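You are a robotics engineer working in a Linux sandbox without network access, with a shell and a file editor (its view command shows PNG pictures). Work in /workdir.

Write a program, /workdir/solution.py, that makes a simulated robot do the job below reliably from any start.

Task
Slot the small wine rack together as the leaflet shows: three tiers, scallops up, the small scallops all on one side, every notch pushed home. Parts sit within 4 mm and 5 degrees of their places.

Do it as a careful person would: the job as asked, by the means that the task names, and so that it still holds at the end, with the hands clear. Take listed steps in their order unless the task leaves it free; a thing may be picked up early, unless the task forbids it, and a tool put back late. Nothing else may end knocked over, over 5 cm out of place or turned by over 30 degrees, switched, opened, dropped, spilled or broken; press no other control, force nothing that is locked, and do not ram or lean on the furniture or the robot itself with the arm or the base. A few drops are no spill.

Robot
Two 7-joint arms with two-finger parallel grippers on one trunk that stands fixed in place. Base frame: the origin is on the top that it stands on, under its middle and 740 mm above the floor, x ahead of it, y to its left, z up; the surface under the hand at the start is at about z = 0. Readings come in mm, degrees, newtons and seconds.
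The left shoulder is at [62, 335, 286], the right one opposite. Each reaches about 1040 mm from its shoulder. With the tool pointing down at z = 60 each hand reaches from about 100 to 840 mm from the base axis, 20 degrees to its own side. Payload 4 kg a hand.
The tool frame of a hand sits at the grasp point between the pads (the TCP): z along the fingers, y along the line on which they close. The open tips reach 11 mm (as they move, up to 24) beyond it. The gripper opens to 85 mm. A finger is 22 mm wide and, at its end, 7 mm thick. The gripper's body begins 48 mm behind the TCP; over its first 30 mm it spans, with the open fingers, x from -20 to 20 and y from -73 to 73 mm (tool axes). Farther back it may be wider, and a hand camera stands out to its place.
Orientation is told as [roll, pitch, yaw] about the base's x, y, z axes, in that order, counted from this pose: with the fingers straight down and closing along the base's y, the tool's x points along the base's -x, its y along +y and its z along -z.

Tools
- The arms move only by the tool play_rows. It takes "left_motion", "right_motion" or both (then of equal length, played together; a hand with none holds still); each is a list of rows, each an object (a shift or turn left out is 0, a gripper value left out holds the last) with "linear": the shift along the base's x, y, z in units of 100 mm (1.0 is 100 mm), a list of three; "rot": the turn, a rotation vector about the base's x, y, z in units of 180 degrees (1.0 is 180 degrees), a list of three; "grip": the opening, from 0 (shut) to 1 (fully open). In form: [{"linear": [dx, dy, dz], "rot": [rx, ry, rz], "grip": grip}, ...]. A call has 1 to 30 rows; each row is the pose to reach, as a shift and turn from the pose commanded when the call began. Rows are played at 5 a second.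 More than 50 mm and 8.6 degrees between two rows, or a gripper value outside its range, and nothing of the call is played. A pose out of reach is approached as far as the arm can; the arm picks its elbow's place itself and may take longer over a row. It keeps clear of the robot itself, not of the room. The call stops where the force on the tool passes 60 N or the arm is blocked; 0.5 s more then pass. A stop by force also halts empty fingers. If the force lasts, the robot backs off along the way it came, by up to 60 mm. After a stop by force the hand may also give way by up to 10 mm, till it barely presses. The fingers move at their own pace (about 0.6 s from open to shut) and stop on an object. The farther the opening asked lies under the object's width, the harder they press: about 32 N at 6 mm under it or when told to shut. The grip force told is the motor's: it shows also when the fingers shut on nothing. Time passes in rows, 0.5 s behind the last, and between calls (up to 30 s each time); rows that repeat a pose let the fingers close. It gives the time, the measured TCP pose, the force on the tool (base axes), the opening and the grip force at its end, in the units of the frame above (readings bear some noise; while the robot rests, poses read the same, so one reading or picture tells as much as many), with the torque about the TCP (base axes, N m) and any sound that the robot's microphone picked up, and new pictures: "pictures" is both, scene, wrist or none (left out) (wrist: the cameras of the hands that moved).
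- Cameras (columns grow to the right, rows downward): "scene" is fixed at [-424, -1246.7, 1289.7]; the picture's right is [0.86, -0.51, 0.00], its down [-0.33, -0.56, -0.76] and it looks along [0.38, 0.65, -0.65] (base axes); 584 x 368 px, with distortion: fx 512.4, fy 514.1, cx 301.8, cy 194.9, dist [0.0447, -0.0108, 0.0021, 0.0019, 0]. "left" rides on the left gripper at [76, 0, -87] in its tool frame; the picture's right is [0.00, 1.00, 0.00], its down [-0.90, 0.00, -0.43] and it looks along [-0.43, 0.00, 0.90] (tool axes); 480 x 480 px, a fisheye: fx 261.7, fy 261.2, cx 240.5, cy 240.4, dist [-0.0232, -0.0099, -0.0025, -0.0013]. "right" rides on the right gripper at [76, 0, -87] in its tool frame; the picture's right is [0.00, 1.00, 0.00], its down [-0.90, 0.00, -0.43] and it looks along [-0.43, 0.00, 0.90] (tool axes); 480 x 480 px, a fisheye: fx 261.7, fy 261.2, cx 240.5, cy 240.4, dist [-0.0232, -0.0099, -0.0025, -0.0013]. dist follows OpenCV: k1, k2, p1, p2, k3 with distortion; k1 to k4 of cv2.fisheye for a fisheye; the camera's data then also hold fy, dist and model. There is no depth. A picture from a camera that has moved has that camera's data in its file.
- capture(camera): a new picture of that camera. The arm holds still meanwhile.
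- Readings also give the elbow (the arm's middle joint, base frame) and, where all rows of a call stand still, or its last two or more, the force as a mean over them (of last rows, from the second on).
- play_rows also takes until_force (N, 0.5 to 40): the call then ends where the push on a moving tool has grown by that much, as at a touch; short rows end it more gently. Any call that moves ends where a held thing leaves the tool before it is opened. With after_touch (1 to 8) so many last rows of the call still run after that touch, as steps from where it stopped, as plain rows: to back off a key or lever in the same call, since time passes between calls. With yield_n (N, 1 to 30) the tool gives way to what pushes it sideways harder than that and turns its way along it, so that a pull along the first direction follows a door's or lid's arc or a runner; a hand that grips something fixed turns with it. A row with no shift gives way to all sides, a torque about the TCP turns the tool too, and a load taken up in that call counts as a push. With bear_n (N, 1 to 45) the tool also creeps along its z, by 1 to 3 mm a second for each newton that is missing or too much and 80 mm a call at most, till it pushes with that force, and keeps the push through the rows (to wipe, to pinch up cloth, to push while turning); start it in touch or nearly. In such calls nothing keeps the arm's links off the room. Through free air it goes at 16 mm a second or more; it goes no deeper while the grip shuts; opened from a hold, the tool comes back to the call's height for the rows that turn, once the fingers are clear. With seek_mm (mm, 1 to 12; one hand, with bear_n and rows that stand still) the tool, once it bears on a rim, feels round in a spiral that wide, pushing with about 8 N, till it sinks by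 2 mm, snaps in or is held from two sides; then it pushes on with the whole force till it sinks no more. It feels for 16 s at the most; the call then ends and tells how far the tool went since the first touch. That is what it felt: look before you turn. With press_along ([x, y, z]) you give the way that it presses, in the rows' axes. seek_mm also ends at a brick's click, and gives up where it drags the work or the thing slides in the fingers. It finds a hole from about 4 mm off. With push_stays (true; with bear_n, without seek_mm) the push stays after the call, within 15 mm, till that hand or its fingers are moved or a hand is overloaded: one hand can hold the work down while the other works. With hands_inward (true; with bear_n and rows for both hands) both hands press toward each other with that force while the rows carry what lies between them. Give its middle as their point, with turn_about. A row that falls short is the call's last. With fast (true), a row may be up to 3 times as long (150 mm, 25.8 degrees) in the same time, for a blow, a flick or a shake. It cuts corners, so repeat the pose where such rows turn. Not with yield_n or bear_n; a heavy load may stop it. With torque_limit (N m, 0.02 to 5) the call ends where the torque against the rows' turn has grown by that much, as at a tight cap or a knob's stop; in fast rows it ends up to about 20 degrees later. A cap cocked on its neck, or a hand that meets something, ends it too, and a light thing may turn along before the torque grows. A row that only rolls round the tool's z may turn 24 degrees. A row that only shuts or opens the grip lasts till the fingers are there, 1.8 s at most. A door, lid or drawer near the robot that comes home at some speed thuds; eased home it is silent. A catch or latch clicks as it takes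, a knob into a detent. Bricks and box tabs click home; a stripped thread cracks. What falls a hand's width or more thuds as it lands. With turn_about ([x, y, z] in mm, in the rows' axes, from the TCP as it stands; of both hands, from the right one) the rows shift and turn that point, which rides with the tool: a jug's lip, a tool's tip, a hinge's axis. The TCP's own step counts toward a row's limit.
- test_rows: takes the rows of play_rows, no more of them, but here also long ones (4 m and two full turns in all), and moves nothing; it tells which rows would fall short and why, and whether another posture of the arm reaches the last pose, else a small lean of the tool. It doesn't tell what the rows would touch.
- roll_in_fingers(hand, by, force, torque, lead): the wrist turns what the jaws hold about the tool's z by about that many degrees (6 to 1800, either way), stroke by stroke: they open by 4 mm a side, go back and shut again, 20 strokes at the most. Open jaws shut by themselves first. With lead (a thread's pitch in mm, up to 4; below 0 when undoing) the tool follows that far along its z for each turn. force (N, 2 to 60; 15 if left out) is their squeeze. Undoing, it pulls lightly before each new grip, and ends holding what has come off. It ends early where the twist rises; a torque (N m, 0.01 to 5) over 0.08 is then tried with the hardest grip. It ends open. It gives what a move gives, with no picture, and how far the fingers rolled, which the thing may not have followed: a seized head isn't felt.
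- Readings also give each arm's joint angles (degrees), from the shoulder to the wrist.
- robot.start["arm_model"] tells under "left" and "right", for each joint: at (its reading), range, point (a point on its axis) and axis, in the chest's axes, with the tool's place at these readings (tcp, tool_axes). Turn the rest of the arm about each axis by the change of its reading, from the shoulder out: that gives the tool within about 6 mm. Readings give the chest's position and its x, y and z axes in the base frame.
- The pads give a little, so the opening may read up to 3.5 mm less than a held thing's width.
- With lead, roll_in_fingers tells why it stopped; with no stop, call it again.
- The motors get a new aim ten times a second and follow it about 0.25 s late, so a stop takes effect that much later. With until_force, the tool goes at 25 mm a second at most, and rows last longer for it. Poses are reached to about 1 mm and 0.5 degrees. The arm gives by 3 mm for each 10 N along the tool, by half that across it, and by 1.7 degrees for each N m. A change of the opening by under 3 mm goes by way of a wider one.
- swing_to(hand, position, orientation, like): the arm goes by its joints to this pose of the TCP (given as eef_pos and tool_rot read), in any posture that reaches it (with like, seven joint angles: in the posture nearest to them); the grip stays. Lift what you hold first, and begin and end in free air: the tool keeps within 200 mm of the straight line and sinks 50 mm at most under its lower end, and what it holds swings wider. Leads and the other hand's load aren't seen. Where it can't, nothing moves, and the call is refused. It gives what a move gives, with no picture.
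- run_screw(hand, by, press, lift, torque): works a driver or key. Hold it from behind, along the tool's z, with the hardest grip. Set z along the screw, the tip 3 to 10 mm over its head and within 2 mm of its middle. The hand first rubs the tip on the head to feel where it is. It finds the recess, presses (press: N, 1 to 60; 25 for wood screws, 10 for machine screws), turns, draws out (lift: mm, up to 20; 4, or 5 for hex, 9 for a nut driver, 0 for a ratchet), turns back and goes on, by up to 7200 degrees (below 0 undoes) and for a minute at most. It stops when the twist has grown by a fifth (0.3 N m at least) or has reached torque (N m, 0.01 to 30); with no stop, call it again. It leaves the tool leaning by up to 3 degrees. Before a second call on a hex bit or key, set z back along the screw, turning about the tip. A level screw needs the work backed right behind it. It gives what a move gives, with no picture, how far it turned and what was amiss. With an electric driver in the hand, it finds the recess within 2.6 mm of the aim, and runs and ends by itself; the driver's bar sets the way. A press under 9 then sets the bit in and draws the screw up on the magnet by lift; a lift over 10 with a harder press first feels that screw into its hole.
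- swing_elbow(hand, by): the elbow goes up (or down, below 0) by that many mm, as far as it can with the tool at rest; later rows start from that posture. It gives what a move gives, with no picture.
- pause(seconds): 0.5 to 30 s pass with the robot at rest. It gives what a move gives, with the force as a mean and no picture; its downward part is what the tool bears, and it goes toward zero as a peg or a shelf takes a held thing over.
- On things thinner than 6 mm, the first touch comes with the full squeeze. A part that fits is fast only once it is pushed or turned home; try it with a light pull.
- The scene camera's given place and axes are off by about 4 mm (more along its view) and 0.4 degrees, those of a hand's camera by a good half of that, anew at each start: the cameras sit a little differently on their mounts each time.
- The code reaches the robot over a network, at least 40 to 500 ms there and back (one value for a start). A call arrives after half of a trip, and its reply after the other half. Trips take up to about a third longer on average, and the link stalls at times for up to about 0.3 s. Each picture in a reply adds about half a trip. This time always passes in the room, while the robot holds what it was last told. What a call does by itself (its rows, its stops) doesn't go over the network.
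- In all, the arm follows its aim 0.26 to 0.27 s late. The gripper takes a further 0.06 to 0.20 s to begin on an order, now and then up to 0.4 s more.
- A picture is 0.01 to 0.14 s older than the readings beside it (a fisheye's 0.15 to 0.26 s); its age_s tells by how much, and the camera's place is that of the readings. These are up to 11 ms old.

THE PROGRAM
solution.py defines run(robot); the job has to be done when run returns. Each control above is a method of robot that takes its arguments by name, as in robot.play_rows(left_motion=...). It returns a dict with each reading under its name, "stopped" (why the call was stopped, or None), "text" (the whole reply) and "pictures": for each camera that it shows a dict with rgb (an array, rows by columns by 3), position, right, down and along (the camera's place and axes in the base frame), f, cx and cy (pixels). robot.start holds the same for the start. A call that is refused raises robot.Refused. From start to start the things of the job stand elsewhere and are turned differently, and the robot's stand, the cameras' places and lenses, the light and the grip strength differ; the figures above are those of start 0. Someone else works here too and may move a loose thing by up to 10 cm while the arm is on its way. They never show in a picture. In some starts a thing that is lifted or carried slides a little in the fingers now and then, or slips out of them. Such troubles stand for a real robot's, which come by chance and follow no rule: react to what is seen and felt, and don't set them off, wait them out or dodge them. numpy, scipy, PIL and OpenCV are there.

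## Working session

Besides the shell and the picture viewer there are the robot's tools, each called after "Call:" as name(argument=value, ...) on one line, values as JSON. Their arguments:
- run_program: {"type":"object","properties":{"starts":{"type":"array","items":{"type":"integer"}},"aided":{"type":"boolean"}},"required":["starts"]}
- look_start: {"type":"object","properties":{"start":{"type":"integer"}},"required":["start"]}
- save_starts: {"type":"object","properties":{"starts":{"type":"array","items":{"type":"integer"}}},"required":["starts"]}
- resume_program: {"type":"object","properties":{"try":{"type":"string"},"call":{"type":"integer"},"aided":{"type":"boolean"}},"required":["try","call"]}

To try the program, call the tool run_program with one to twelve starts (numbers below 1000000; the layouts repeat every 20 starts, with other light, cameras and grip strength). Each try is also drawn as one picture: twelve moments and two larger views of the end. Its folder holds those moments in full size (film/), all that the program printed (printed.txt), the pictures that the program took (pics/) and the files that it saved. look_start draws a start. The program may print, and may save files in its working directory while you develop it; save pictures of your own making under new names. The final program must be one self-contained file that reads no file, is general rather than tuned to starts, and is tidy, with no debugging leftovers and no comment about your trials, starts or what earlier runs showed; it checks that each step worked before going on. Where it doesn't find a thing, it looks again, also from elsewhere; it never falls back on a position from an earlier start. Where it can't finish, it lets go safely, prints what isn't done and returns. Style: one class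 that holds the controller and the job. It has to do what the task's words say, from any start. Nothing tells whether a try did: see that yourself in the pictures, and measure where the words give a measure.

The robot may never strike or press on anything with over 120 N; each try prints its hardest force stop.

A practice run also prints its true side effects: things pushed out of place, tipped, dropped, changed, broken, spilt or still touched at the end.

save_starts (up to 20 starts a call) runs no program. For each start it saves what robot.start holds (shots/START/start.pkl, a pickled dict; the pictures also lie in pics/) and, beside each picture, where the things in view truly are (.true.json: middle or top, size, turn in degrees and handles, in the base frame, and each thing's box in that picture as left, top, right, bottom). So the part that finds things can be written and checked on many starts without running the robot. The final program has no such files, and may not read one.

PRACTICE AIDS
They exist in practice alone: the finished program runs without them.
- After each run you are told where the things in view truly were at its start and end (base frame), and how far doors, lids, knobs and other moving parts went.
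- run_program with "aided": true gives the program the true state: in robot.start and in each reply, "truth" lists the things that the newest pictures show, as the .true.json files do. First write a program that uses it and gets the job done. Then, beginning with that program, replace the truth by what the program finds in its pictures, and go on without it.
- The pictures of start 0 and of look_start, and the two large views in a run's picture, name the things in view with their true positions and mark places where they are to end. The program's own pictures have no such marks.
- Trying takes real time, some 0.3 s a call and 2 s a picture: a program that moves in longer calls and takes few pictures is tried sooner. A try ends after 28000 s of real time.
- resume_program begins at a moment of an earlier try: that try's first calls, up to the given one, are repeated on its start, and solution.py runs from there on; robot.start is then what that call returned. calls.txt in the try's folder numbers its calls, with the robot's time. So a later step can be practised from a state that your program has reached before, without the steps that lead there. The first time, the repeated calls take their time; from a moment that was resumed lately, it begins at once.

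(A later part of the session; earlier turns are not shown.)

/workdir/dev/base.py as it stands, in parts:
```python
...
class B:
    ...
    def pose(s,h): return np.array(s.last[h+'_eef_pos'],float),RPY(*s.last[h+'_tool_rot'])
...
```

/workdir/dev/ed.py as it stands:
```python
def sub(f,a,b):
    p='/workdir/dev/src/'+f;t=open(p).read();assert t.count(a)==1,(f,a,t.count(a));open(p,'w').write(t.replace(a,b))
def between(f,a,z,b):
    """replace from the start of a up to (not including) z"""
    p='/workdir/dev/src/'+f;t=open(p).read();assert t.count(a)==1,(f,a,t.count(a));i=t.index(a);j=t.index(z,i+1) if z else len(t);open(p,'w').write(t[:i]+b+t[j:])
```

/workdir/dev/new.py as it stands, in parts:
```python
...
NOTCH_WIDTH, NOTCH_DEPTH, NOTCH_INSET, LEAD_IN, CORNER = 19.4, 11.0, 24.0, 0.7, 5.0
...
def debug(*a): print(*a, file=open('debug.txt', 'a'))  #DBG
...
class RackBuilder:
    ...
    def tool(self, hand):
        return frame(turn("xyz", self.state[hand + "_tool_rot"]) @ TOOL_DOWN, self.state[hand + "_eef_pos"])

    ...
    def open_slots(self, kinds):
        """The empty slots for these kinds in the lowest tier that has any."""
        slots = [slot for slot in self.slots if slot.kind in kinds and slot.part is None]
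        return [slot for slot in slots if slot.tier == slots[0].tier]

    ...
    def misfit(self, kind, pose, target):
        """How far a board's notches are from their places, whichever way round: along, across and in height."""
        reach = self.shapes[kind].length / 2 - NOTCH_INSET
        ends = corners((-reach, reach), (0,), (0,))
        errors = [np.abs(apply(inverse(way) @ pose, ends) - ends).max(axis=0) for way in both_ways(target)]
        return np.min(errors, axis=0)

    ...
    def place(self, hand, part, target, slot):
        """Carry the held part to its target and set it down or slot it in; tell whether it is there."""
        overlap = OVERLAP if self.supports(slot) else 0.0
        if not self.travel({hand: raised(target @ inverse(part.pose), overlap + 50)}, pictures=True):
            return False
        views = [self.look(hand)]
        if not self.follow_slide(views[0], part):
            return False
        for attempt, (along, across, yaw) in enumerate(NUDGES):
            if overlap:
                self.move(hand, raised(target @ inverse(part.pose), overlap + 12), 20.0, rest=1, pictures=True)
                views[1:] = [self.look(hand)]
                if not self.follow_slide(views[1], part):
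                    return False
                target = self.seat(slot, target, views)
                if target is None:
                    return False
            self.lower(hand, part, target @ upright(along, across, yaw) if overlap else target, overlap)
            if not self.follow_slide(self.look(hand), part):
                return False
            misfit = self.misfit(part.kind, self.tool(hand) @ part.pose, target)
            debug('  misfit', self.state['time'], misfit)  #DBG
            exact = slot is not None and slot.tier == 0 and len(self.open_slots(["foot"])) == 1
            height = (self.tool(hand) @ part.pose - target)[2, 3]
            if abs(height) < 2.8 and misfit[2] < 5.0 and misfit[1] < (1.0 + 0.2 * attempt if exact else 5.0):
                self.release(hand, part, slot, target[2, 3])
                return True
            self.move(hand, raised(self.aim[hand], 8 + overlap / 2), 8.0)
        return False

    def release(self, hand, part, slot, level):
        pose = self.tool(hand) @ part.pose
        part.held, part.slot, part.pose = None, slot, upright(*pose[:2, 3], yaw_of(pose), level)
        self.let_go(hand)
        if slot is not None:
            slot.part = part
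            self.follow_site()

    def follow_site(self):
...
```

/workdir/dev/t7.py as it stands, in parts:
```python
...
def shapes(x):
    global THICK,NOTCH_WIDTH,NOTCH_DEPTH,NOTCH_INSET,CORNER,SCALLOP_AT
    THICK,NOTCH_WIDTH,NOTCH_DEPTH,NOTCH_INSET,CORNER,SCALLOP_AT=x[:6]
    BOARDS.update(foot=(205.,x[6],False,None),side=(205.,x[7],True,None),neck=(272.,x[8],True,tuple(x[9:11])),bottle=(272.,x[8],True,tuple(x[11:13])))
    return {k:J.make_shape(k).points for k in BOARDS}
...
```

```bash
cd /workdir/dev; cp -r src src_run034; python - <<'E'
from ed import sub
sub('50_job.py','''            misfit = self.misfit(part.kind, self.tool(hand) @ part.pose, target)
            debug('  misfit', self.state['time'], misfit)  #DBG
            exact = slot is not None and slot.tier == 0 and len(self.open_slots(["foot"])) == 1
            height = (self.tool(hand) @ part.pose - target)[2, 3]
            if abs(height) < 2.8 and misfit[2] < 5.0 and misfit[1] < (1.0 + 0.2 * attempt if exact else 5.0):
''','''            pose = self.tool(hand) @ part.pose
            debug('  misfit', self.state['time'], self.misfit(part.kind, pose, target))  #DBG
            height, slope = (pose - target)[2, 3], abs(pose[2, 0]) * (self.shapes[part.kind].length / 2 - NOTCH_INSET)
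            home = -6 < height < 2.8 and height + slope < 5 if overlap else abs(height) < 5 and slope < 5
            exact = slot is not None and slot.tier == 0 and len(self.open_slots(["foot"])) == 1
            if home and self.misfit(part.kind, pose, target)[1] < (1.0 + 0.2 * attempt if exact else 5.0):
''')
E
python build.py; cp ../solution.py new.py; sed -n '/def place/,/def release/p' ../solution.py
```

```text
1801 lines
    def place(self, hand, part, target, slot):
        """Carry the held part to its target and set it down or slot it in; tell whether it is there."""
        overlap = OVERLAP if self.supports(slot) else 0.0
        if not self.travel({hand: raised(target @ inverse(part.pose), overlap + 50)}, pictures=True):
            return False
        views = [self.look(hand)]
        if not self.follow_slide(views[0], part):
            return False
        for attempt, (along, across, yaw) in enumerate(NUDGES):
            if overlap:
                self.move(hand, raised(target @ inverse(part.pose), overlap + 12), 20.0, rest=1, pictures=True)
                views[1:] = [self.look(hand)]
                if not self.follow_slide(views[1], part):
                    return False
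                target = self.seat(slot, target, views)
                if target is None:
                    return False
            self.lower(hand, part, target @ upright(along, across, yaw) if overlap else target, overlap)
            if not self.follow_slide(self.look(hand), part):
                return False
            pose = self.tool(hand) @ part.pose
            debug('  misfit', self.state['time'], self.misfit(part.kind, pose, target))  #DBG
            height, slope = (pose - target)[2, 3], abs(pose[2, 0]) * (self.shapes[part.kind].length / 2 - NOTCH_INSET)
            home = -6 < height < 2.8 and height + slope < 5 if overlap else abs(height) < 5 and slope < 5
            exact = slot is not None and slot.tier == 0 and len(self.open_slots(["foot"])) == 1
            if home and self.misfit(part.kind, pose, target)[1] < (1.0 + 0.2 * attempt if exact else 5.0):
                self.release(hand, part, slot, target[2, 3])
                return True
            self.move(hand, raised(self.aim[hand], 8 + overlap / 2), 8.0)
        return False

    def release(self, hand, part, slot, level):
```

Call:
run_program(starts=[136,137,138,139,140,141,142,143,144,145,146,147])

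```text
start 136: the program ran to its end; ended at 518 s after 222 calls; force stops 0; side effects: none; picture: runs/035_start136/film.png
truly, at the start (base frame, mm): low foot middle [281.0, 304.0, 17.0], turned -12.0 degrees; low foot middle [259.0, 142.0, 17.0], turned 176.0 degrees; neck rail middle [255.0, 392.0, 22.0], turned -1.0 degrees; bottle rail middle [320.0, 435.0, 22.0], turned 0.0 degrees; tall side middle [201.0, 75.0, 51.0], turned 5.0 degrees; tall side middle [181.0, -112.0, 51.0], turned -2.0 degrees; neck rail middle [315.0, 480.0, 22.0], turned -5.0 degrees; bottle rail middle [340.0, 579.0, 22.0], turned -5.0 degrees; tall side middle [251.0, -53.0, 51.0], turned 11.0 degrees; tall side middle [308.0, -192.0, 51.0], turned 17.0 degrees; neck rail middle [334.0, 717.0, 22.0], turned 8.0 degrees; bottle rail middle [336.0, 638.0, 22.0], turned 1.0 degrees; leaflet middle [585.0, 225.0, 133.0], turned -93.0 degrees
truly, at the end (base frame, mm): low foot middle [423.0, 150.0, 17.0], turned 90.0 degrees; low foot middle [199.0, 150.0, 17.0], turned 90.0 degrees; neck rail middle [311.0, 228.0, 34.0], turned 0.0 degrees; bottle rail middle [312.0, 72.0, 34.0], turned 0.0 degrees; tall side middle [200.0, 149.0, 85.0], turned 90.0 degrees; tall side middle [424.0, 149.0, 187.0], turned -90.0 degrees; neck rail middle [312.0, 227.0, 136.0], turned 0.0 degrees; bottle rail middle [312.0, 71.0, 136.0], turned 0.0 degrees; tall side middle [424.0, 149.0, 85.0], turned 90.0 degrees; tall side middle [200.0, 149.0, 187.0], turned 90.0 degrees; neck rail middle [312.0, 227.0, 238.0], turned 0.0 degrees; bottle rail middle [312.0, 71.0, 238.0], turned 0.0 degrees; hanging loop middle [360.0, -520.0, 27.0], turned -90.0 degrees; brass crown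 middle [380.0, -600.0, 12.0], turned -90.0 degrees; candle sleeve middle [288.0, -587.0, 29.0], turned -90.0 degrees; brass column middle [380.0, -690.0, 41.0], turned -90.0 degrees
The rack is complete.

start 137: the program ran to its end; ended at 559 s after 262 calls; force stops 0; side effects: none; picture: runs/035_start137/film.png
truly, at the start (base frame, mm): low foot middle [381.0, 78.0, 17.0], turned -166.0 degrees; low foot middle [315.0, -163.0, 17.0], turned 2.0 degrees; neck rail middle [333.0, -9.0, 22.0], turned 11.0 degrees; bottle rail middle [222.0, 182.0, 22.0], turned -5.0 degrees; tall side middle [306.0, -237.0, 51.0], turned 0.0 degrees; tall side middle [281.0, -285.0, 51.0], turned -4.0 degrees; neck rail middle [372.0, 321.0, 22.0], turned 9.0 degrees; bottle rail middle [238.0, 502.0, 22.0], turned 9.0 degrees; tall side middle [370.0, -334.0, 51.0], turned 3.0 degrees; tall side middle [224.0, -420.0, 51.0], turned -12.0 degrees; neck rail middle [330.0, 387.0, 22.0], turned -5.0 degrees; bottle rail middle [263.0, 438.0, 22.0], turned 0.0 degrees; leaflet middle [619.0, 0.0, 133.0], turned -90.0 degrees
truly, at the end (base frame, mm): low foot middle [197.0, -8.0, 17.0], turned -90.0 degrees; low foot middle [421.0, -7.0, 17.0], turned 90.0 degrees; neck rail middle [309.0, 71.0, 238.0], turned 0.0 degrees; bottle rail middle [309.0, -86.0, 34.0], turned 0.0 degrees; tall side middle [196.0, -8.0, 187.0], turned 90.0 degrees; tall side middle [420.0, -7.0, 85.0], turned 90.0 degrees; neck rail middle [308.0, 70.0, 34.0], turned 0.0 degrees; bottle rail middle [309.0, -86.0, 238.0], turned 0.0 degrees; tall side middle [197.0, -8.0, 85.0], turned 90.0 degrees; tall side middle [421.0, -7.0, 187.0], turned -90.0 degrees; neck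 rail middle [308.0, 71.0, 136.0], turned 0.0 degrees; bottle rail middle [309.0, -85.0, 136.0], turned 0.0 degrees; hanging loop middle [360.0, -720.0, 27.0], turned -90.0 degrees; brass crown middle [380.0, -800.0, 12.0], turned -90.0 degrees; candle sleeve middle [288.0, -787.0, 29.0], turned -90.0 degrees; candle sleeve middle [222.0, -754.0, 29.0], turned -90.0 degrees
The rack is complete.

start 138: the program ran to its end; ended at 648 s after 292 calls; force stops 0; side effects: none; picture: runs/035_start138/film.png
truly, at the start (base frame, mm): low foot middle [377.0, -188.0, 17.0], turned -100.0 degrees; low foot middle [146.0, -128.0, 17.0], turned -127.0 degrees; neck rail middle [217.0, 8.0, 22.0], turned 8.0 degrees; bottle rail middle [217.0, 98.0, 22.0], turned 1.0 degrees; tall side middle [345.0, -385.0, 51.0], turned -8.0 degrees; tall side middle [234.0, -472.0, 51.0], turned 0.0 degrees; neck rail middle [324.0, 155.0, 22.0], turned -5.0 degrees; bottle rail middle [336.0, 331.0, 22.0], turned 180.0 degrees; tall side middle [270.0, -514.0, 51.0], turned 0.0 degrees; tall side middle [219.0, -582.0, 51.0], turned 14.0 degrees; neck rail middle [286.0, 399.0, 22.0], turned 178.0 degrees; bottle rail middle [99.0, 217.0, 22.0], turned -2.0 degrees; leaflet middle [548.0, -120.0, 133.0], turned -92.0 degrees
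truly, at the end (base frame, mm): low foot middle [311.0, -273.0, 17.0], turned -180.0 degrees; low foot middle [311.0, -49.0, 17.0], turned -180.0 degrees; neck rail middle [234.0, -161.0, 34.0], turned 90.0 degrees; bottle rail middle [390.0, -161.0, 34.0], turned 90.0 degrees; tall side middle [312.0, -49.0, 85.0], turned 0.0 degrees; tall side middle [313.0, -274.0, 187.0], turned 0.0 degrees; neck rail middle [234.0, -162.0, 136.0], turned -90.0 degrees; bottle rail middle [390.0, -161.0, 136.0], turned 90.0 degrees; tall side middle [312.0, -50.0, 187.0], turned 0.0 degrees; tall side middle [312.0, -273.0, 85.0], turned 0.0 degrees; neck rail middle [234.0, -162.0, 238.0], turned 90.0 degrees; bottle rail middle [391.0, -162.0, 238.0], turned 90.0 degrees
The rack is complete.

start 139: the program ran to its end; ended at 531 s after 223 calls; force stops 0; side effects: none; picture: runs/035_start139/film.png
truly, at the start (base frame, mm): low foot middle [315.0, 200.0, 17.0], turned 4.0 degrees; low foot middle [350.0, 30.0, 17.0], turned -143.0 degrees; neck rail middle [318.0, 319.0, 22.0], turned 173.0 degrees; bottle rail middle [207.0, 593.0, 22.0], turned 6.0 degrees; tall side middle [295.0, -111.0, 51.0], turned -6.0 degrees; tall side middle [422.0, -197.0, 51.0], turned -12.0 degrees; neck rail middle [290.0, 380.0, 22.0], turned -3.0 degrees; bottle rail middle [280.0, 439.0, 22.0], turned -2.0 degrees; tall side middle [331.0, -279.0, 51.0], turned -6.0 degrees; tall side middle [350.0, -352.0, 51.0], turned 9.0 degrees; neck rail middle [425.0, 492.0, 22.0], turned -4.0 degrees; bottle rail middle [348.0, 543.0, 22.0], turned 0.0 degrees; leaflet middle [564.0, 61.0, 133.0], turned -92.0 degrees
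truly, at the end (base frame, mm): low foot middle [412.0, 100.0, 17.0], turned 90.0 degrees; low foot middle [188.0, 99.0, 17.0], turned -90.0 degrees; neck rail middle [300.0, 177.0, 34.0], turned -180.0 degrees; bottle rail middle [301.0, 20.0, 238.0], turned 0.0 degrees; tall side middle [413.0, 100.0, 85.0], turned -90.0 degrees; tall side middle [189.0, 98.0, 85.0], turned -90.0 degrees; neck rail middle [301.0, 177.0, 136.0], turned 0.0 degrees; bottle rail middle [301.0, 21.0, 34.0], turned 0.0 degrees; tall side middle [189.0, 98.0, 187.0], turned 90.0 degrees; tall side middle [413.0, 99.0, 187.0], turned 90.0 degrees; neck rail middle [300.0, 176.0, 238.0], turned 0.0 degrees; bottle rail middle [301.0, 21.0, 136.0], turned 0.0 degrees; hanging loop middle [360.0, -620.0, 27.0], turned -90.0 degrees; brass crown middle [380.0, -700.0, 12.0], turned -90.0 degrees; candle sleeve middle [288.0, -687.0, 29.0], turned -90.0 degrees; candle sleeve middle [222.0, -654.0, 29.0], turned -90.0 degrees
The rack is complete.

start 140: the program ran to its end; ended at 494 s after 210 calls; force stops 0; side effects: none; picture: runs/035_start140/film.png
truly, at the start (base frame, mm): low foot middle [270.0, 131.0, 17.0], turned -26.0 degrees; low foot middle [162.0, -197.0, 17.0], turned 14.0 degrees; neck rail middle [234.0, -40.0, 22.0], turned 29.0 degrees; bottle rail middle [383.0, 451.0, 22.0], turned 10.0 degrees; tall side middle [368.0, -307.0, 51.0], turned -1.0 degrees; tall side middle [342.0, -346.0, 51.0], turned 1.0 degrees; neck rail middle [265.0, 225.0, 22.0], turned 175.0 degrees; bottle rail middle [260.0, 273.0, 22.0], turned 0.0 degrees; tall side middle [325.0, -417.0, 51.0], turned -12.0 degrees; tall side middle [236.0, -515.0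, 51.0], turned -1.0 degrees; neck rail middle [382.0, 326.0, 22.0], turned -2.0 degrees; bottle rail middle [372.0, 373.0, 22.0], turned 4.0 degrees; leaflet middle [527.0, 19.0, 133.0], turned -87.0 degrees
truly, at the end (base frame, mm): low foot middle [301.0, 63.0, 17.0], turned 0.0 degrees; low foot middle [301.0, -161.0, 17.0], turned 0.0 degrees; neck rail middle [223.0, -49.0, 34.0], turned 90.0 degrees; bottle rail middle [380.0, -49.0, 238.0], turned -90.0 degrees; tall side middle [301.0, -161.0, 187.0], turned 0.0 degrees; tall side middle [302.0, 63.0, 187.0], turned 0.0 degrees; neck rail middle [223.0, -49.0, 136.0], turned -90.0 degrees; bottle rail middle [379.0, -48.0, 34.0], turned -90.0 degrees; tall side middle [301.0, 63.0, 85.0], turned 0.0 degrees; tall side middle [301.0, -161.0, 85.0], turned 0.0 degrees; neck rail middle [223.0, -48.0, 238.0], turned -90.0 degrees; bottle rail middle [379.0, -48.0, 136.0], turned -90.0 degrees; hanging loop middle [310.0, -770.0, 27.0], turned -90.0 degrees
The rack is complete.

start 141: the program ran to its end; ended at 456 s after 216 calls; force stops 0; side effects: none; picture: runs/035_start141/film.png
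truly, at the start (base frame, mm): low foot middle [358.0, 195.0, 17.0], turned -7.0 degrees; low foot middle [330.0, 29.0, 17.0], turned 30.0 degrees; neck rail middle [329.0, 274.0, 22.0], turned -11.0 degrees; bottle rail middle [320.0, 335.0, 22.0], turned 0.0 degrees; tall side middle [275.0, -163.0, 51.0], turned 1.0 degrees; tall side middle [302.0, -215.0, 51.0], turned 4.0 degrees; neck rail middle [248.0, 387.0, 22.0], turned -4.0 degrees; bottle rail middle [303.0, 432.0, 22.0], turned 0.0 degrees; tall side middle [353.0, -265.0, 51.0], turned -3.0 degrees; tall side middle [407.0, -372.0, 51.0], turned -2.0 degrees; neck rail middle [390.0, 490.0, 22.0], turned 6.0 degrees; bottle rail middle [380.0, 604.0, 22.0], turned -176.0 degrees; leaflet middle [589.0, 162.0, 133.0], turned -87.0 degrees
truly, at the end (base frame, mm): low foot middle [421.0, 61.0, 17.0], turned -90.0 degrees; low foot middle [197.0, 59.0, 17.0], turned 90.0 degrees; neck rail middle [309.0, 138.0, 34.0], turned 1.0 degrees; bottle rail middle [309.0, -18.0, 34.0], turned 1.0 degrees; tall side middle [421.0, 62.0, 85.0], turned 90.0 degrees; tall side middle [197.0, 58.0, 85.0], turned 90.0 degrees; neck rail middle [308.0, 138.0, 136.0], turned 1.0 degrees; bottle rail middle [309.0, -18.0, 136.0], turned 1.0 degrees; tall side middle [197.0, 58.0, 187.0], turned 90.0 degrees; tall side middle [421.0, 61.0, 187.0], turned 90.0 degrees; neck rail middle [308.0, 138.0, 238.0], turned 1.0 degrees; bottle rail middle [309.0, -19.0, 238.0], turned -179.0 degrees; hanging loop middle [360.0, -620.0, 27.0], turned -90.0 degrees; brass crown middle [380.0, -700.0, 12.0], turned -90.0 degrees; candle sleeve middle [288.0, -687.0, 29.0], turned -90.0 degrees; candle sleeve middle [222.0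, -654.0, 29.0], turned -90.0 degrees
The rack is complete.

start 142: the program ran to its end; ended at 575 s after 263 calls; force stops 0; side effects: none; picture: runs/035_start142/film.png
truly, at the start (base frame, mm): low foot middle [280.0, -20.0, 17.0], turned 140.0 degrees; low foot middle [284.0, -167.0, 17.0], turned -19.0 degrees; neck rail middle [239.0, 122.0, 22.0], turned -8.0 degrees; bottle rail middle [352.0, 183.0, 22.0], turned 0.0 degrees; tall side middle [343.0, -283.0, 51.0], turned 13.0 degrees; tall side middle [292.0, -364.0, 51.0], turned -4.0 degrees; neck rail middle [315.0, 241.0, 22.0], turned 1.0 degrees; bottle rail middle [326.0, 282.0, 22.0], turned 0.0 degrees; tall side middle [258.0, -417.0, 51.0], turned -3.0 degrees; tall side middle [382.0, -498.0, 51.0], turned -10.0 degrees; neck rail middle [321.0, 340.0, 22.0], turned 9.0 degrees; bottle rail middle [424.0, 415.0, 22.0], turned 0.0 degrees; leaflet middle [580.0, -111.0, 133.0], turned -95.0 degrees
truly, at the end (base frame, mm): low foot middle [422.0, -61.0, 17.0], turned 90.0 degrees; low foot middle [198.0, -61.0, 17.0], turned -90.0 degrees; neck rail middle [310.0, 17.0, 34.0], turned 0.0 degrees; bottle rail middle [310.0, -139.0, 34.0], turned 0.0 degrees; tall side middle [198.0, -62.0, 85.0], turned 90.0 degrees; tall side middle [422.0, -61.0, 85.0], turned 90.0 degrees; neck rail middle [311.0, 17.0, 238.0], turned 0.0 degrees; bottle rail middle [311.0, -140.0, 238.0], turned 0.0 degrees; tall side middle [422.0, -62.0, 187.0], turned -90.0 degrees; tall side middle [198.0, -62.0, 187.0], turned 90.0 degrees; neck rail middle [310.0, 16.0, 136.0], turned 0.0 degrees; bottle rail middle [310.0, -140.0, 136.0], turned 0.0 degrees; hanging loop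 middle [360.0, -770.0, 27.0], turned -90.0 degrees
The rack is complete.

start 143: the program ran to its end; ended at 538 s after 216 calls; force stops 0; side effects: none; picture: runs/035_start143/film.png
truly, at the start (base frame, mm): low foot middle [306.0, 240.0, 17.0], turned -165.0 degrees; low foot middle [281.0, 56.0, 17.0], turned 18.0 degrees; neck rail middle [357.0, 611.0, 22.0], turned -5.0 degrees; bottle rail middle [320.0, 335.0, 22.0], turned 0.0 degrees; tall side middle [227.0, -113.0, 51.0], turned 2.0 degrees; tall side middle [375.0, -173.0, 51.0], turned -5.0 degrees; neck rail middle [298.0, 383.0, 22.0], turned 5.0 degrees; bottle rail middle [330.0, 433.0, 22.0], turned 2.0 degrees; tall side middle [304.0, -261.0, 51.0], turned -1.0 degrees; tall side middle [430.0, -358.0, 51.0], turned -15.0 degrees; neck rail middle [336.0, 485.0, 22.0], turned -5.0 degrees; bottle rail middle [378.0, 549.0, 22.0], turned 4.0 degrees; leaflet middle [619.0, 100.0, 133.0], turned -90.0 degrees
truly, at the end (base frame, mm): low foot middle [198.0, 82.0, 17.0], turned -90.0 degrees; low foot middle [423.0, 80.0, 17.0], turned 90.0 degrees; neck rail middle [311.0, 159.0, 238.0], turned -1.0 degrees; bottle rail middle [310.0, 3.0, 34.0], turned -1.0 degrees; tall side middle [423.0, 80.0, 85.0], turned 90.0 degrees; tall side middle [199.0, 82.0, 85.0], turned -90.0 degrees; neck rail middle [311.0, 159.0, 34.0], turned -1.0 degrees; bottle rail middle [310.0, 2.0, 136.0], turned -1.0 degrees; tall side middle [422.0, 79.0, 187.0], turned -91.0 degrees; tall side middle [199.0, 82.0, 187.0], turned 90.0 degrees; neck rail middle [311.0, 158.0, 136.0], turned -1.0 degrees; bottle rail middle [310.0, 2.0, 238.0], turned -1.0 degrees; hanging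 loop middle [360.0, -620.0, 27.0], turned -90.0 degrees; brass crown middle [380.0, -700.0, 12.0], turned -90.0 degrees; candle sleeve middle [288.0, -687.0, 29.0], turned -90.0 degrees; candle sleeve middle [222.0, -654.0, 29.0], turned -90.0 degrees
The rack is complete.

start 144: the program ran to its end; ended at 522 s after 231 calls; force stops 0; side effects: none; picture: runs/035_start144/film.png
truly, at the start (base frame, mm): low foot middle [346.0, 60.0, 17.0], turned 177.0 degrees; low foot middle [350.0, -9.0, 17.0], turned 7.0 degrees; neck rail middle [320.0, 285.0, 22.0], turned 0.0 degrees; bottle rail middle [318.0, 330.0, 22.0], turned -2.0 degrees; tall side middle [262.0, -106.0, 51.0], turned -12.0 degrees; tall side middle [231.0, -190.0, 51.0], turned 17.0 degrees; neck rail middle [291.0, 407.0, 22.0], turned -2.0 degrees; bottle rail middle [289.0, 165.0, 22.0], turned 177.0 degrees; tall side middle [334.0, -268.0, 51.0], turned -4.0 degrees; tall side middle [245.0, -358.0, 51.0], turned 2.0 degrees; neck rail middle [360.0, 501.0, 22.0], turned -172.0 degrees; bottle rail middle [292.0, 619.0, 22.0], turned -10.0 degrees; leaflet middle [589.0, 24.0, 133.0], turned -84.0 degrees
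truly, at the end (base frame, mm): low foot middle [188.0, 99.0, 17.0], turned 90.0 degrees; low foot middle [412.0, 99.0, 17.0], turned 90.0 degrees; neck rail middle [301.0, 177.0, 34.0], turned 0.0 degrees; bottle rail middle [300.0, 21.0, 34.0], turned 0.0 degrees; tall side middle [413.0, 98.0, 85.0], turned -90.0 degrees; tall side middle [189.0, 99.0, 85.0], turned 90.0 degrees; neck rail middle [301.0, 176.0, 136.0], turned 0.0 degrees; bottle rail middle [300.0, 20.0, 136.0], turned 0.0 degrees; tall side middle [189.0, 99.0, 187.0], turned 90.0 degrees; tall side middle [413.0, 98.0, 187.0], turned -90.0 degrees; neck rail middle [301.0, 177.0, 238.0], turned 180.0 degrees; bottle rail middle [301.0, 20.0, 238.0], turned 0.0 degrees; hanging loop middle [360.0, -620.0, 27.0], turned -90.0 degrees; brass crown middle [380.0, -700.0, 12.0], turned -90.0 degrees; candle sleeve middle [288.0, -687.0, 29.0], turned -90.0 degrees; candle sleeve middle [222.0, -654.0, 29.0], turned -90.0 degrees
The rack is complete.

start 145: the program ran to its end; ended at 900 s after 347 calls; force stops 0; side effects: none; picture: runs/035_start145/film.png
truly, at the start (base frame, mm): low foot middle [323.0, 180.0, 17.0], turned 178.0 degrees; low foot middle [376.0, 99.0, 17.0], turned -1.0 degrees; neck rail middle [273.0, 257.0, 22.0], turned 17.0 degrees; bottle rail middle [320.0, 335.0, 22.0], turned 0.0 degrees; tall side middle [326.0, -28.0, 51.0], turned 20.0 degrees; tall side middle [277.0, -119.0, 51.0], turned -13.0 degrees; neck rail middle [298.0, 380.0, 22.0], turned -4.0 degrees; bottle rail middle [335.0, 429.0, 22.0], turned 2.0 degrees; tall side middle [272.0, -239.0, 51.0], turned 26.0 degrees; tall side middle [301.0, -369.0, 51.0],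 turned -28.0 degrees; neck rail middle [409.0, 473.0, 22.0], turned 1.0 degrees; bottle rail middle [286.0, 557.0, 22.0], turned -167.0 degrees; leaflet middle [601.0, 193.0, 133.0], turned -91.0 degrees
truly, at the end (base frame, mm): low foot middle [202.0, 101.0, 17.0], turned 105.0 degrees; low foot middle [418.0, 157.0, 17.0], turned -75.0 degrees; neck rail middle [290.0, 205.0, 34.0], turned 15.0 degrees; bottle rail middle [330.0, 54.0, 34.0], turned 15.0 degrees; tall side middle [418.0, 157.0, 85.0], turned 105.0 degrees; tall side middle [202.0, 101.0, 85.0], turned -75.0 degrees; neck rail middle [290.0, 205.0, 238.0], turned 15.0 degrees; bottle rail middle [330.0, 53.0, 238.0], turned 15.0 degrees; tall side middle [418.0, 157.0, 187.0], turned -75.0 degrees; tall side middle [201.0, 101.0, 187.0], turned 105.0 degrees; neck rail middle [290.0, 205.0, 136.0], turned 15.0 degrees; bottle rail middle [330.0, 54.0, 136.0], turned -165.0 degrees; hanging loop middle [360.0, -620.0, 27.0], turned -90.0 degrees; brass crown middle [380.0, -700.0, 12.0], turned -90.0 degrees; candle sleeve middle [288.0, -687.0, 29.0], turned -90.0 degrees; candle sleeve middle [222.0, -654.0, 29.0], turned -90.0 degrees
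The rack is complete.

start 146: the program ran to its end; ended at 501 s after 287 calls; force stops 0; side effects: none; picture: runs/035_start146/film.png
truly, at the start (base frame, mm): low foot middle [245.0, -138.0, 17.0], turned 176.0 degrees; low foot middle [244.0, -249.0, 17.0], turned -9.0 degrees; neck rail middle [284.0, 27.0, 22.0], turned -3.0 degrees; bottle rail middle [359.0, 74.0, 22.0], turned 1.0 degrees; tall side middle [221.0, -386.0, 51.0], turned 0.0 degrees; tall side middle [356.0, -476.0, 51.0], turned -1.0 degrees; neck rail middle [313.0, 122.0, 22.0], turned 0.0 degrees; bottle rail middle [376.0, 179.0, 22.0], turned -7.0 degrees; tall side middle [326.0, -524.0, 51.0], turned -2.0 degrees; tall side middle [292.0, -594.0, 51.0], turned 4.0 degrees; neck rail middle [334.0, 238.0, 22.0], turned 2.0 degrees; bottle rail middle [349.0, 354.0, 22.0], turned 169.0 degrees; leaflet middle [583.0, -261.0, 133.0], turned -91.0 degrees
truly, at the end (base frame, mm): low foot middle [410.0, -141.0, 17.0], turned 90.0 degrees; low foot middle [186.0, -141.0, 17.0], turned 90.0 degrees; neck rail middle [297.0, -63.0, 34.0], turned 0.0 degrees; bottle rail middle [298.0, -219.0, 34.0], turned 0.0 degrees; tall side middle [410.0, -141.0, 85.0], turned 90.0 degrees; tall side middle [186.0, -142.0, 85.0], turned 90.0 degrees; neck rail middle [297.0, -63.0, 136.0], turned 0.0 degrees; bottle rail middle [298.0, -219.0, 136.0], turned 0.0 degrees; tall side middle [185.0, -142.0, 187.0], turned 90.0 degrees; tall side middle [409.0, -141.0, 187.0], turned 90.0 degrees; neck rail middle [297.0, -63.0, 238.0], turned 0.0 degrees; bottle rail middle [298.0, -220.0, 238.0], turned -180.0 degrees; leaflet middle [583.0, -261.0, 133.0], turned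 -91.0 degrees
The rack is complete.

start 147: the program ran to its end; ended at 506 s after 226 calls; force stops 0; side effects: none; picture: runs/035_start147/film.png
truly, at the start (base frame, mm): low foot middle [279.0, 3.0, 17.0], turned -172.0 degrees; low foot middle [321.0, -252.0, 17.0], turned -3.0 degrees; neck rail middle [246.0, -129.0, 22.0], turned 39.0 degrees; bottle rail middle [250.0, 140.0, 22.0], turned 2.0 degrees; tall side middle [257.0, -329.0, 51.0], turned -3.0 degrees; tall side middle [301.0, -375.0, 51.0], turned 2.0 degrees; neck rail middle [262.0, 201.0, 22.0], turned -5.0 degrees; bottle rail middle [300.0, 57.0, 22.0], turned -177.0 degrees; tall side middle [314.0, -456.0, 51.0], turned 2.0 degrees; tall side middle [272.0, -569.0, 51.0], turned 31.0 degrees; neck rail middle [314.0, 410.0, 22.0], turned 12.0 degrees; bottle rail middle [270.0, 295.0, 22.0], turned -2.0 degrees; leaflet middle [579.0, -179.0, 133.0], turned -92.0 degrees
truly, at the end (base frame, mm): low foot middle [422.0, -110.0, 17.0], turned -90.0 degrees; low foot middle [198.0, -108.0, 17.0], turned -90.0 degrees; neck rail middle [310.0, -31.0, 136.0], turned -1.0 degrees; bottle rail middle [310.0, -187.0, 136.0], turned -1.0 degrees; tall side middle [422.0, -110.0, 85.0], turned -90.0 degrees; tall side middle [422.0, -110.0, 187.0], turned 90.0 degrees; neck rail middle [310.0, -31.0, 34.0], turned 0.0 degrees; bottle rail middle [310.0, -187.0, 34.0], turned 180.0 degrees; tall side middle [198.0, -108.0, 85.0], turned 90.0 degrees; tall side middle [198.0, -108.0, 187.0], turned 90.0 degrees; neck rail middle [310.0, -31.0, 238.0], turned -1.0 degrees; bottle rail middle [310.0, -187.0, 238.0], turned 180.0 degrees; leaflet middle [579.0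, -179.0, 133.0], turned -92.0 degrees
The rack is complete.
```

```bash
cd /workdir/dev; python ev.py 035 | cut -c1-900; python t32.py 035 | head -13; ls ../runs/035_start145 | head -20; cat ../runs/035_start145/printed.txt | tail -3
```

```text
136 u | S12 | park | u | u | S12 | done 517.9 0
137 S12 | park | park | u | pick?(205.4 neck left 0.87 208) | slide(205.4 neck left: [-0.8  0.2  2.9]) | stuck(205.4 neck left) | u | S12 | done 558.5 0
138 u | S12 | u | u | pick?(367.3 side right 0.77 298) | u | park | RIGHT 489.8 [-1.3 -0.4  0.4 -1.1  0.  -0.2] 0.69 w 14.3 [ 65.9  28.2   6.9 127.4  16.7  51 | RIGHT 492.6 [-0.3 -0.4 -0.4 -0.3  0.2 -0.2] 0.73 w 14.3 [ 59.5  27.1  10.7 118.3  16.4  59 | RIGHT 495.2 [ 0.  -0.4 -0.1 -0.6  0.1 -0.1] 0.72 w 14.3 [ 58.5  32.4  10.1 121.   16.8  50 | u | S12 | S12 | done 648.2 0
139 u | u | S12 | slide(204.1 side left: [-0.2 -5.6  0.1]) | slide(329.7 side right: [ -1.3 -24.9   0.7]) | ASTRAY 412.6 right [ 0.3 -2.4  7.5  0.1 -0.3 -0.2] [-16.5, 13.6, 10.4, 88.0, -2.4, 78.9, 2 | u | S12 | done 530.7 0
140 S12 | u | u | S12 | done 493.6 0
141 u | S12 | slide(262.2 neck left: [-0.6 -0.2  2.8]) | stuck(262.2 neck left) | S12 | done 455.9 0
142 S12 | touched [ -0.2   0.1 -23.    0.    0.    0. ] [-0.4, 0.3, 0.3] | u | S12 | u | stuck(190.8 bottle left) | PUTBACK 217.7 True [ 307.4 -140.4   77. ] | S12 | pick?(474.9 neck left 0.88 207) | S12 | done 574.7 0
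143 u | S12 | S12 | done 537.5 0
144 u | S12 | park | u | width 0.0 | u | S12 | slide(197.4 neck left: [-0.3 -5.   0.3]) | slide(228.0 bottle left: [-0.1 -4.5  0.6]) | slide(396.3 side right: [  0.1 -29.2   0.2]) | S12 | done 522.2 0
145 u | u | S12 | u | slide(159.3 side left: [-1.  -5.4  0.7]) | u | STOP(220.9 neck left 240.8 stopped in row 11 (left hand): the held thing left the to) | PUTBACK 240.8 False [312.5 217.  220.7] | u | FALLEN neck [366.  287.1   9. ] [ 0. -1. -0.] 0.86 | S12 | slide(316.7 neck left: [-1.  -5.9  0.3]) | u | park | park | STOP(444.8 neck left 461.2 stopped in row 1 (left hand): the held thing left the too) | ASTRAY 461.2 left [ 9.4 -0.1 10.9 -0.1 -0.1  0. ] [-42.7, 40.0, 6.5, 141.9, -47.1, 41.8, 6 | RIGHT 461.2 [0. 0. 0. 0. 0. 0.] 0.24 w 0.1 [-42.7  40.    6.5 141.9 -47.1  41.8   6.6] | PUTBACK 461.2 False [237.2 322.9  56.7] | u | FALLEN neck [365.9 289.    9. ] [-0. -1.  0.] 0.87 | S12 | park | u | RIGHT 529.1 [ 0.4 -0.4  1.1 -0.3  0.6  0.1] 0.58 w 14.4 [-34.   37.7  18.5 142.  -48.3  49 | u | u | FALLEN neck [420.8 513.8   9. ] [ 0. -1. -0.] 0.77 | S12 | park | u | touched [-0.8  0.1 -
146 u | u | S12 | u | u | S12 | done 500.8 0
147 u | S12 | park | slide(91.0 neck left: [-0.5 -4.5 -0.5]) | u | S12 | done 505.9 0
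035_start136 800 least room (230, 460.6) 
035_start137 594 least room (129, 492.9) 
035_start138 446 least room (47, 33.4) 
035_start139 699 least room (158, 462.6) 
035_start140 550 least room (85, 423.4) 
035_start141 699 least room (175, 402.9) 
035_start142 553 least room (109, 552.8) 
035_start143 702 least room (150, 470.8) 
035_start144 698 least room (135, 71.4) 
035_start145 695 least room (84, 540.5) 
035_start146 445 least room (45, 478.7) 
035_start147 498 least room (56, 32.4) 
upright 1212 real minus model room, percentiles [-43.  -6.  -4.  -2.   0.   3.  32.]
calls.txt
debug.txt
film
film.png
log.pkl
pics
printed.txt
solution.py
states.pkl
The rack is complete.
```

```bash
cd /workdir/runs; grep -v 'flip?\|fill\|lying' 035_start142/debug.txt | awk '/^MOVE 190.8/{p=1} p' | head -32 | cut -c1-200; echo; grep -v 'flip?\|fill\|lying' 035_start145/debug.txt | awk '/^MOVE.*PARK/{p=1} p' | grep -v 'slot\|UNW\|TUCK' | head -44 | cut -c1-180; grep -v 'flip?' 035_start137/debug.txt | awk '/^MOVE 205.4/{p=1;print;next} /^MOVE|^survey/{p=0} p' | cut -c1-200
```

```text
MOVE 190.8 bottle left [351.7 183.2] -> [ 310.  -139.9   12. ] 0 slot hold [ 0.   0.  33.2] 0 0 3.2
  pick 195.1 [-0.1 -0.1 -0.  -0.  -0.  -0. ] 0.86 surprise 0
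  calib 0.4 0.67 [ 0.  0.  0.  0. -0.  0.] -0.34
  held [-0.3  0.  -0.3  0.   0.   0. ] 0.83 54 w 17.9
  held [-0.5  0.   0.9  0.   0.7  0. ] 0.71 55 w 17.9
  seat [(array([-0.5,  0. ,  0.1,  0.1]), 0.69, 149), (array([ 0. , -0.2, -0. ,  0. ]), 0.1, 4)] span 224.99
  down 209.6 [-0.6 -0.1  0.3] [-0.3 -0.5 10.8  0.1  0.5  0.3] [-1.0, -0.7, -1.2]
  bear [ 0.2 -1.1  6.4 -0.1  0.3  0.4] [0.1, 3.8, 11.0] [0.05, 0.14, 0.01]
  held [ 0.5  0.  -0.7 -0.   2.5 -0. ] 0.67 57 w 17.9
  misfit 213.4 [ 0.7  2.1 10.8]
  held [-1.2 -0.   1.  -0.   1.1  0. ] 0.79 56 w 17.9
  seat [(array([-0.1,  0.1, -0. , -0. ]), 0.38, 154), (array([ 0., -0., -0., -0.]), 0.1, 4)] span 225.16
  PUTBACK 217.7 True [ 307.4 -140.4   77. ]
  slot 1 True [0.2 0.6 0.6] 0.79 1.0
  slot 1 False [0.6 0.9 4.7] 0.03 0.11
survey 253.3 12 [('s', 382, -498), ('s', 258, -418), ('s', 343, -284), ('s', 292, -364), ('b', 352, 183), ('b', 326, 282), ('n', 315, 241), ('n', 321, 341), ('b', 424, 415)] 0.74
MOVE 253.3 bottle right [352.4 182.9] -> [ 310.  -139.9   12. ] 0 slot hold [ 0.   0.  33.2] 0 0 3.2
  pick 274.5 [ 0.6 -0.9 -0.  -0.  -0.  -0. ] 0.69 surprise 0
  calib -0.9 0.68 [-0.6 -0.1  0.1  0.  -0.  -0. ] -0.23
  held [-0.   0.   0.   0.1  0.1 -0. ] 0.8 59 w 18.1
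  held [-0.3  0.   1.1  0.1  0.7 -0. ] 0.75 59 w 18.1
  seat [(array([ 0.4, -1.1,  0.1, -0.3]), 0.73, 150), (array([ 0. , -0.3,  0. ,  0.1]), 0.1, 5)] span 223.83
  down 291.6 [-0.1  0.6  0.2] [ 0.4  0.1  0.5  0.   0.3 -0.3] [-0.9, -0.6, 0.7]
  bear [ 0.5  0.2  0.4  0.   0.1 -0.3] [-1.9, -1.1, 10.6] [-0.01, 0.15, -0.03]
  held [ 0.3  0.1 -0.9  0.  -0.  -0.1] 0.77 60 w 18.1
  misfit 295.8 [0.9 0.7 0.7]
MOVE 299.0 side right [ 343.2 -283.6] -> [197.8 -61.4  34. ] 90 slot hold [ 0.   0.  91.2] 0 0 3.4
  pick 302.2 [ 0.  -0.1  0.  -0.  -0.  -0.1] 0.79 surprise 0
  calib -0.1 0.6 [-0.1 -0.   0.1  0.   0.  -0. ] -0.21
  held [ 0.5  0.  -1.   0.  -0.2 -0. ] 0.68 53 w 18.1
  held [-0.   0.   0.   0.   0.1 -0. ] 0.7 53 w 18.1
  seat [(array([-0.2, -0. , -0. , -0. ]), 0.94, 256), (array([-0.4, -0.1, -0.1, -0. ]), 0.93, 255)] span 156.46

MOVE 414.5 bottle left [335.2 429.2] -> [280. 575.   0.] 0 PARK hold [ 0.   0.  33.2] 0 0 0.8
  pick 427.4 [-0.5 -0.1 -0.  -0.  -0.   0. ] 0.82 surprise 0
  calib 0.3 0.86 [-0.1 -0.   0.1  0.  -0.  -0. ] -0.3
  held [-0.1 -0.   0.5 -0.   0.4 -0.1] 0.91 57 w 18.2
  down 439.7 [ 0.4 -0.  -0.2] [ 0.1  0.2 -0.2  0.1  0.1 -0.2] [0.6, 0.0, -0.8]
  held [-0.1 -0.1  0.3  0.   0.1 -0.1] 0.82 57 w 18.2
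  misfit 441.9 [0.7 0.7 0.3]
MOVE 444.8 neck left [366.1 308.9] -> [404.6 530.4   9. ] 45 PARK hold [-128.8   18.6  -13.5] 40 40 23.9
  pick 453.8 [-0.   0.   0.5 -0.   0.   0. ] 0.87 surprise 0
  STOP 461.2 stopped in row 1 (left hand): the held thing left the tool; the commanded pose is now the measured one
  ASTRAY 461.2 left [ 9.4 -0.1 10.9 -0.1 -0.1  0. ] [-42.7, 40.0, 6.5, 141.9, -47.1, 41.8, 6.6]
  RIGHT 461.2 [0. 0. 0. 0. 0. 0.] 0.24 w 0.1 [-42.7  40.    6.5 141.9 -47.1  41.8   6.6]
  PUTBACK 461.2 False [237.2 322.9  56.7]
FALLEN neck [365.9 289.    9. ] [-0. -1.  0.] 0.87
survey 492.6 12 [('b', 280, 576), ('n', 366, 311)] 0.78
MOVE 492.6 neck left [365.9 310.8] -> [404.6 530.4   9. ] 45 PARK hold [-128.8   18.6  -13.5] 40 40 27.0
  pick 520.9 [ 0.  -0.   0.6  0.   0.   0. ] 0.89 surprise 0
  RIGHT 529.1 [ 0.4 -0.4  1.1 -0.3  0.6  0.1] 0.58 w 14.4 [-34.   37.7  18.5 142.  -48.3  49.3   9.6]
  SET [ 0.6  0.2  1.9 -0.5  0.4  0.4] [-0.1, -1.0, 1.0] stopped in row 15 (left hand): the force on the tool changed by as much as was asked; the commanded pose now lies on the row
FALLEN neck [420.8 513.8   9. ] [ 0. -1. -0.] 0.77
survey 577.8 12 [('b', 280, 575), ('n', 405, 529)] 0.77
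MOVE 577.8 neck left [405.4 529.4] -> [ 280. -265.    0.] -90 PARK hold [-128.8   18.6   57.1] 40 50 29.0
  pick 599.9 [ 0.3 -0.  -0.  -0.  -0.  -0. ] 0.84 surprise 0
  ASTRAY 603.8 left [ 4.4  0.1  0.  -0.  -0.1 -0. ] [29.3, 52.4, 29.3, 107.9, 3.1, 55.6, 39.1]
  touched [-0.8  0.1 -9.9 -0.  -0.1 -0. ] [-0.1, -0.5, 0.3]
FALLEN neck [377.9 463.8   9. ] [ 0. -1. -0.] 0.77
survey 637.7 12 [('b', 280, 576), ('n', 363, 480)] 0.77
MOVE 637.7 neck left [363.1 479.9] -> [360.  656.8   9. ] 0 PARK hold [128.8  19.5  51.7] 20 20 19.4
  pick 658.4 [-0.3  0.   0.1 -0.  -0.2  0. ] 0.78 surprise 0
  RIGHT 666.6 [ 0.2 -1.   0.3 -0.1  0.4  0.9] 0.68 w 14.3 [  -8.2   44.6    8.7   90.7   14.3   55.  -126.7]
  SET [ 0.2  0.   0.8 -0.1  0.4  0.6] [-0.3, 0.6, 0.3] stopped in row 15 (left hand): the force on the tool changed by as much as was asked; the commanded pose now lies on the row'
FALLEN neck [359.2 632.3   9. ] [ 0. -1. -0.] 0.83
survey 712.6 12 [('b', 280, 576), ('n', 359, 654)] 0.8
MOVE 712.6 neck left [358.8 654.1] -> [ 220. -165.    0.] -45 PARK hold [128.8  18.6  57.1] 40 50 28.6
  pick 738.6 [-0.6  0.  -0.2 -0.  -0.1  0. ] 0.83 surprise 0
  RIGHT 746.8 [-0.5 -1.7  0.7  0.5  0.3  0.7] 0.73 w 14.8 [ 23.9  55.5  53.  109.8  -5.2  21.3 -76. ]
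  RIGHT 755.6 [ 0.8 -3.5 -2.4  1.5 -0.9  1.4] 0.75 w 14.8 [ 81.7  56.5  42.4  57.2 -35.2  77.5 -91.2]
  RIGHT 758.6 [ 0.1 -1.8 -0.3 -3.4 -0.3  0.4] 0.75 w 14.8 [ 49.9  61.9  15.5  70.9 -68.7  77.  -49. ]
  SET [ 0.1 -0.8  0.6 -0.1  0.1  0.1] [-1.0, 0.0, 0.3] stopped in row 5 (left hand): the force on the tool changed by as much as was asked; the commanded pose now lies on the row's
survey 802.0 12 [('n', 221, -164), ('b', 280, 576)] 0.77
  pick 813.8 [ 0.5 -0.2 -0.   0.   0.  -0. ] 0.89 surprise 0
  calib -0.1 0.82 [-0.3 -0.   0.  -0.   0.  -0. ] -0.4
  held [ 0.3  0.1  0.4  0.1  0.1 -0.1] 0.75 57 w 18.0
  held [ 0.3  0.1  0.4  0.1  0.1 -0.1] 0.76 58 w 18.0
MOVE 205.4 neck left [372.3 321.3] -> [308.  70.  12.] 0 slot hold [ 0.   0.  33.2] 0 0 4.9
  pick 214.3 [-0.3  0.3  0.  -0.  -0.  -0.1] 0.87 surprise 208
  calib 0.4 0.68 [ 0.1  0.1 -0.1 -0.   0.  -0. ] -0.21
  held [ 0.1  0.  -0.6  0.  -0.3 -0.1] 0.82 62 w 18.3
  held [-0.   0.1 -0.5  0.1 -0.2 -0.1] 0.8 64 w 18.3
  seat [(array([ 0.5, -0.2,  0. , -0.4]), 0.69, 160), (array([ 0. ,  0.4,  0. , -0.1]), 0.1, 4)] span 224.43
  down 228.6 [ 0.4  0.3 -0.1] [ 0.2 -0.2  5.7  0.3  0.3 -0.2] [0.1, 0.2, 0.4]
  bear [ 0.4 -0.3  5.6 -0.3  0.2 -0.2] [-0.2, 0.2, 10.9] [0.11, 0.27, 0.0]
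  held [-0.8  0.   0.2  0.1  2.9 -0.1] 0.82 66 w 18.3
  misfit 232.8 [ 0.8  0.6 11.9]
  held [-0.1  0.   0.1  0.   0.1 -0.1] 0.82 66 w 18.3
  seat [(array([-0.4, -0.2, -0. , -0. ]), 0.49, 160), (array([0. , 0.1, 0. , 0. ]), 0.1, 4)] span 224.37
  down 238.1 [-0.1  0.4  0.1] [ 0.3  0.4  5.5 -0.   0.3  0.3] [0.0, 0.1, 3.3]
  bear [ 0.8 -0.2 -0.4  0.  -0.3  0.3] [-2.1, 0.3, 2.5] [0.02, -0.37, 0.07]
  held [-0.2  0.   0.5  0.   0.7  0. ] 0.82 66 w 18.3
  misfit 242.3 [0.8 0.6 1. ]
```

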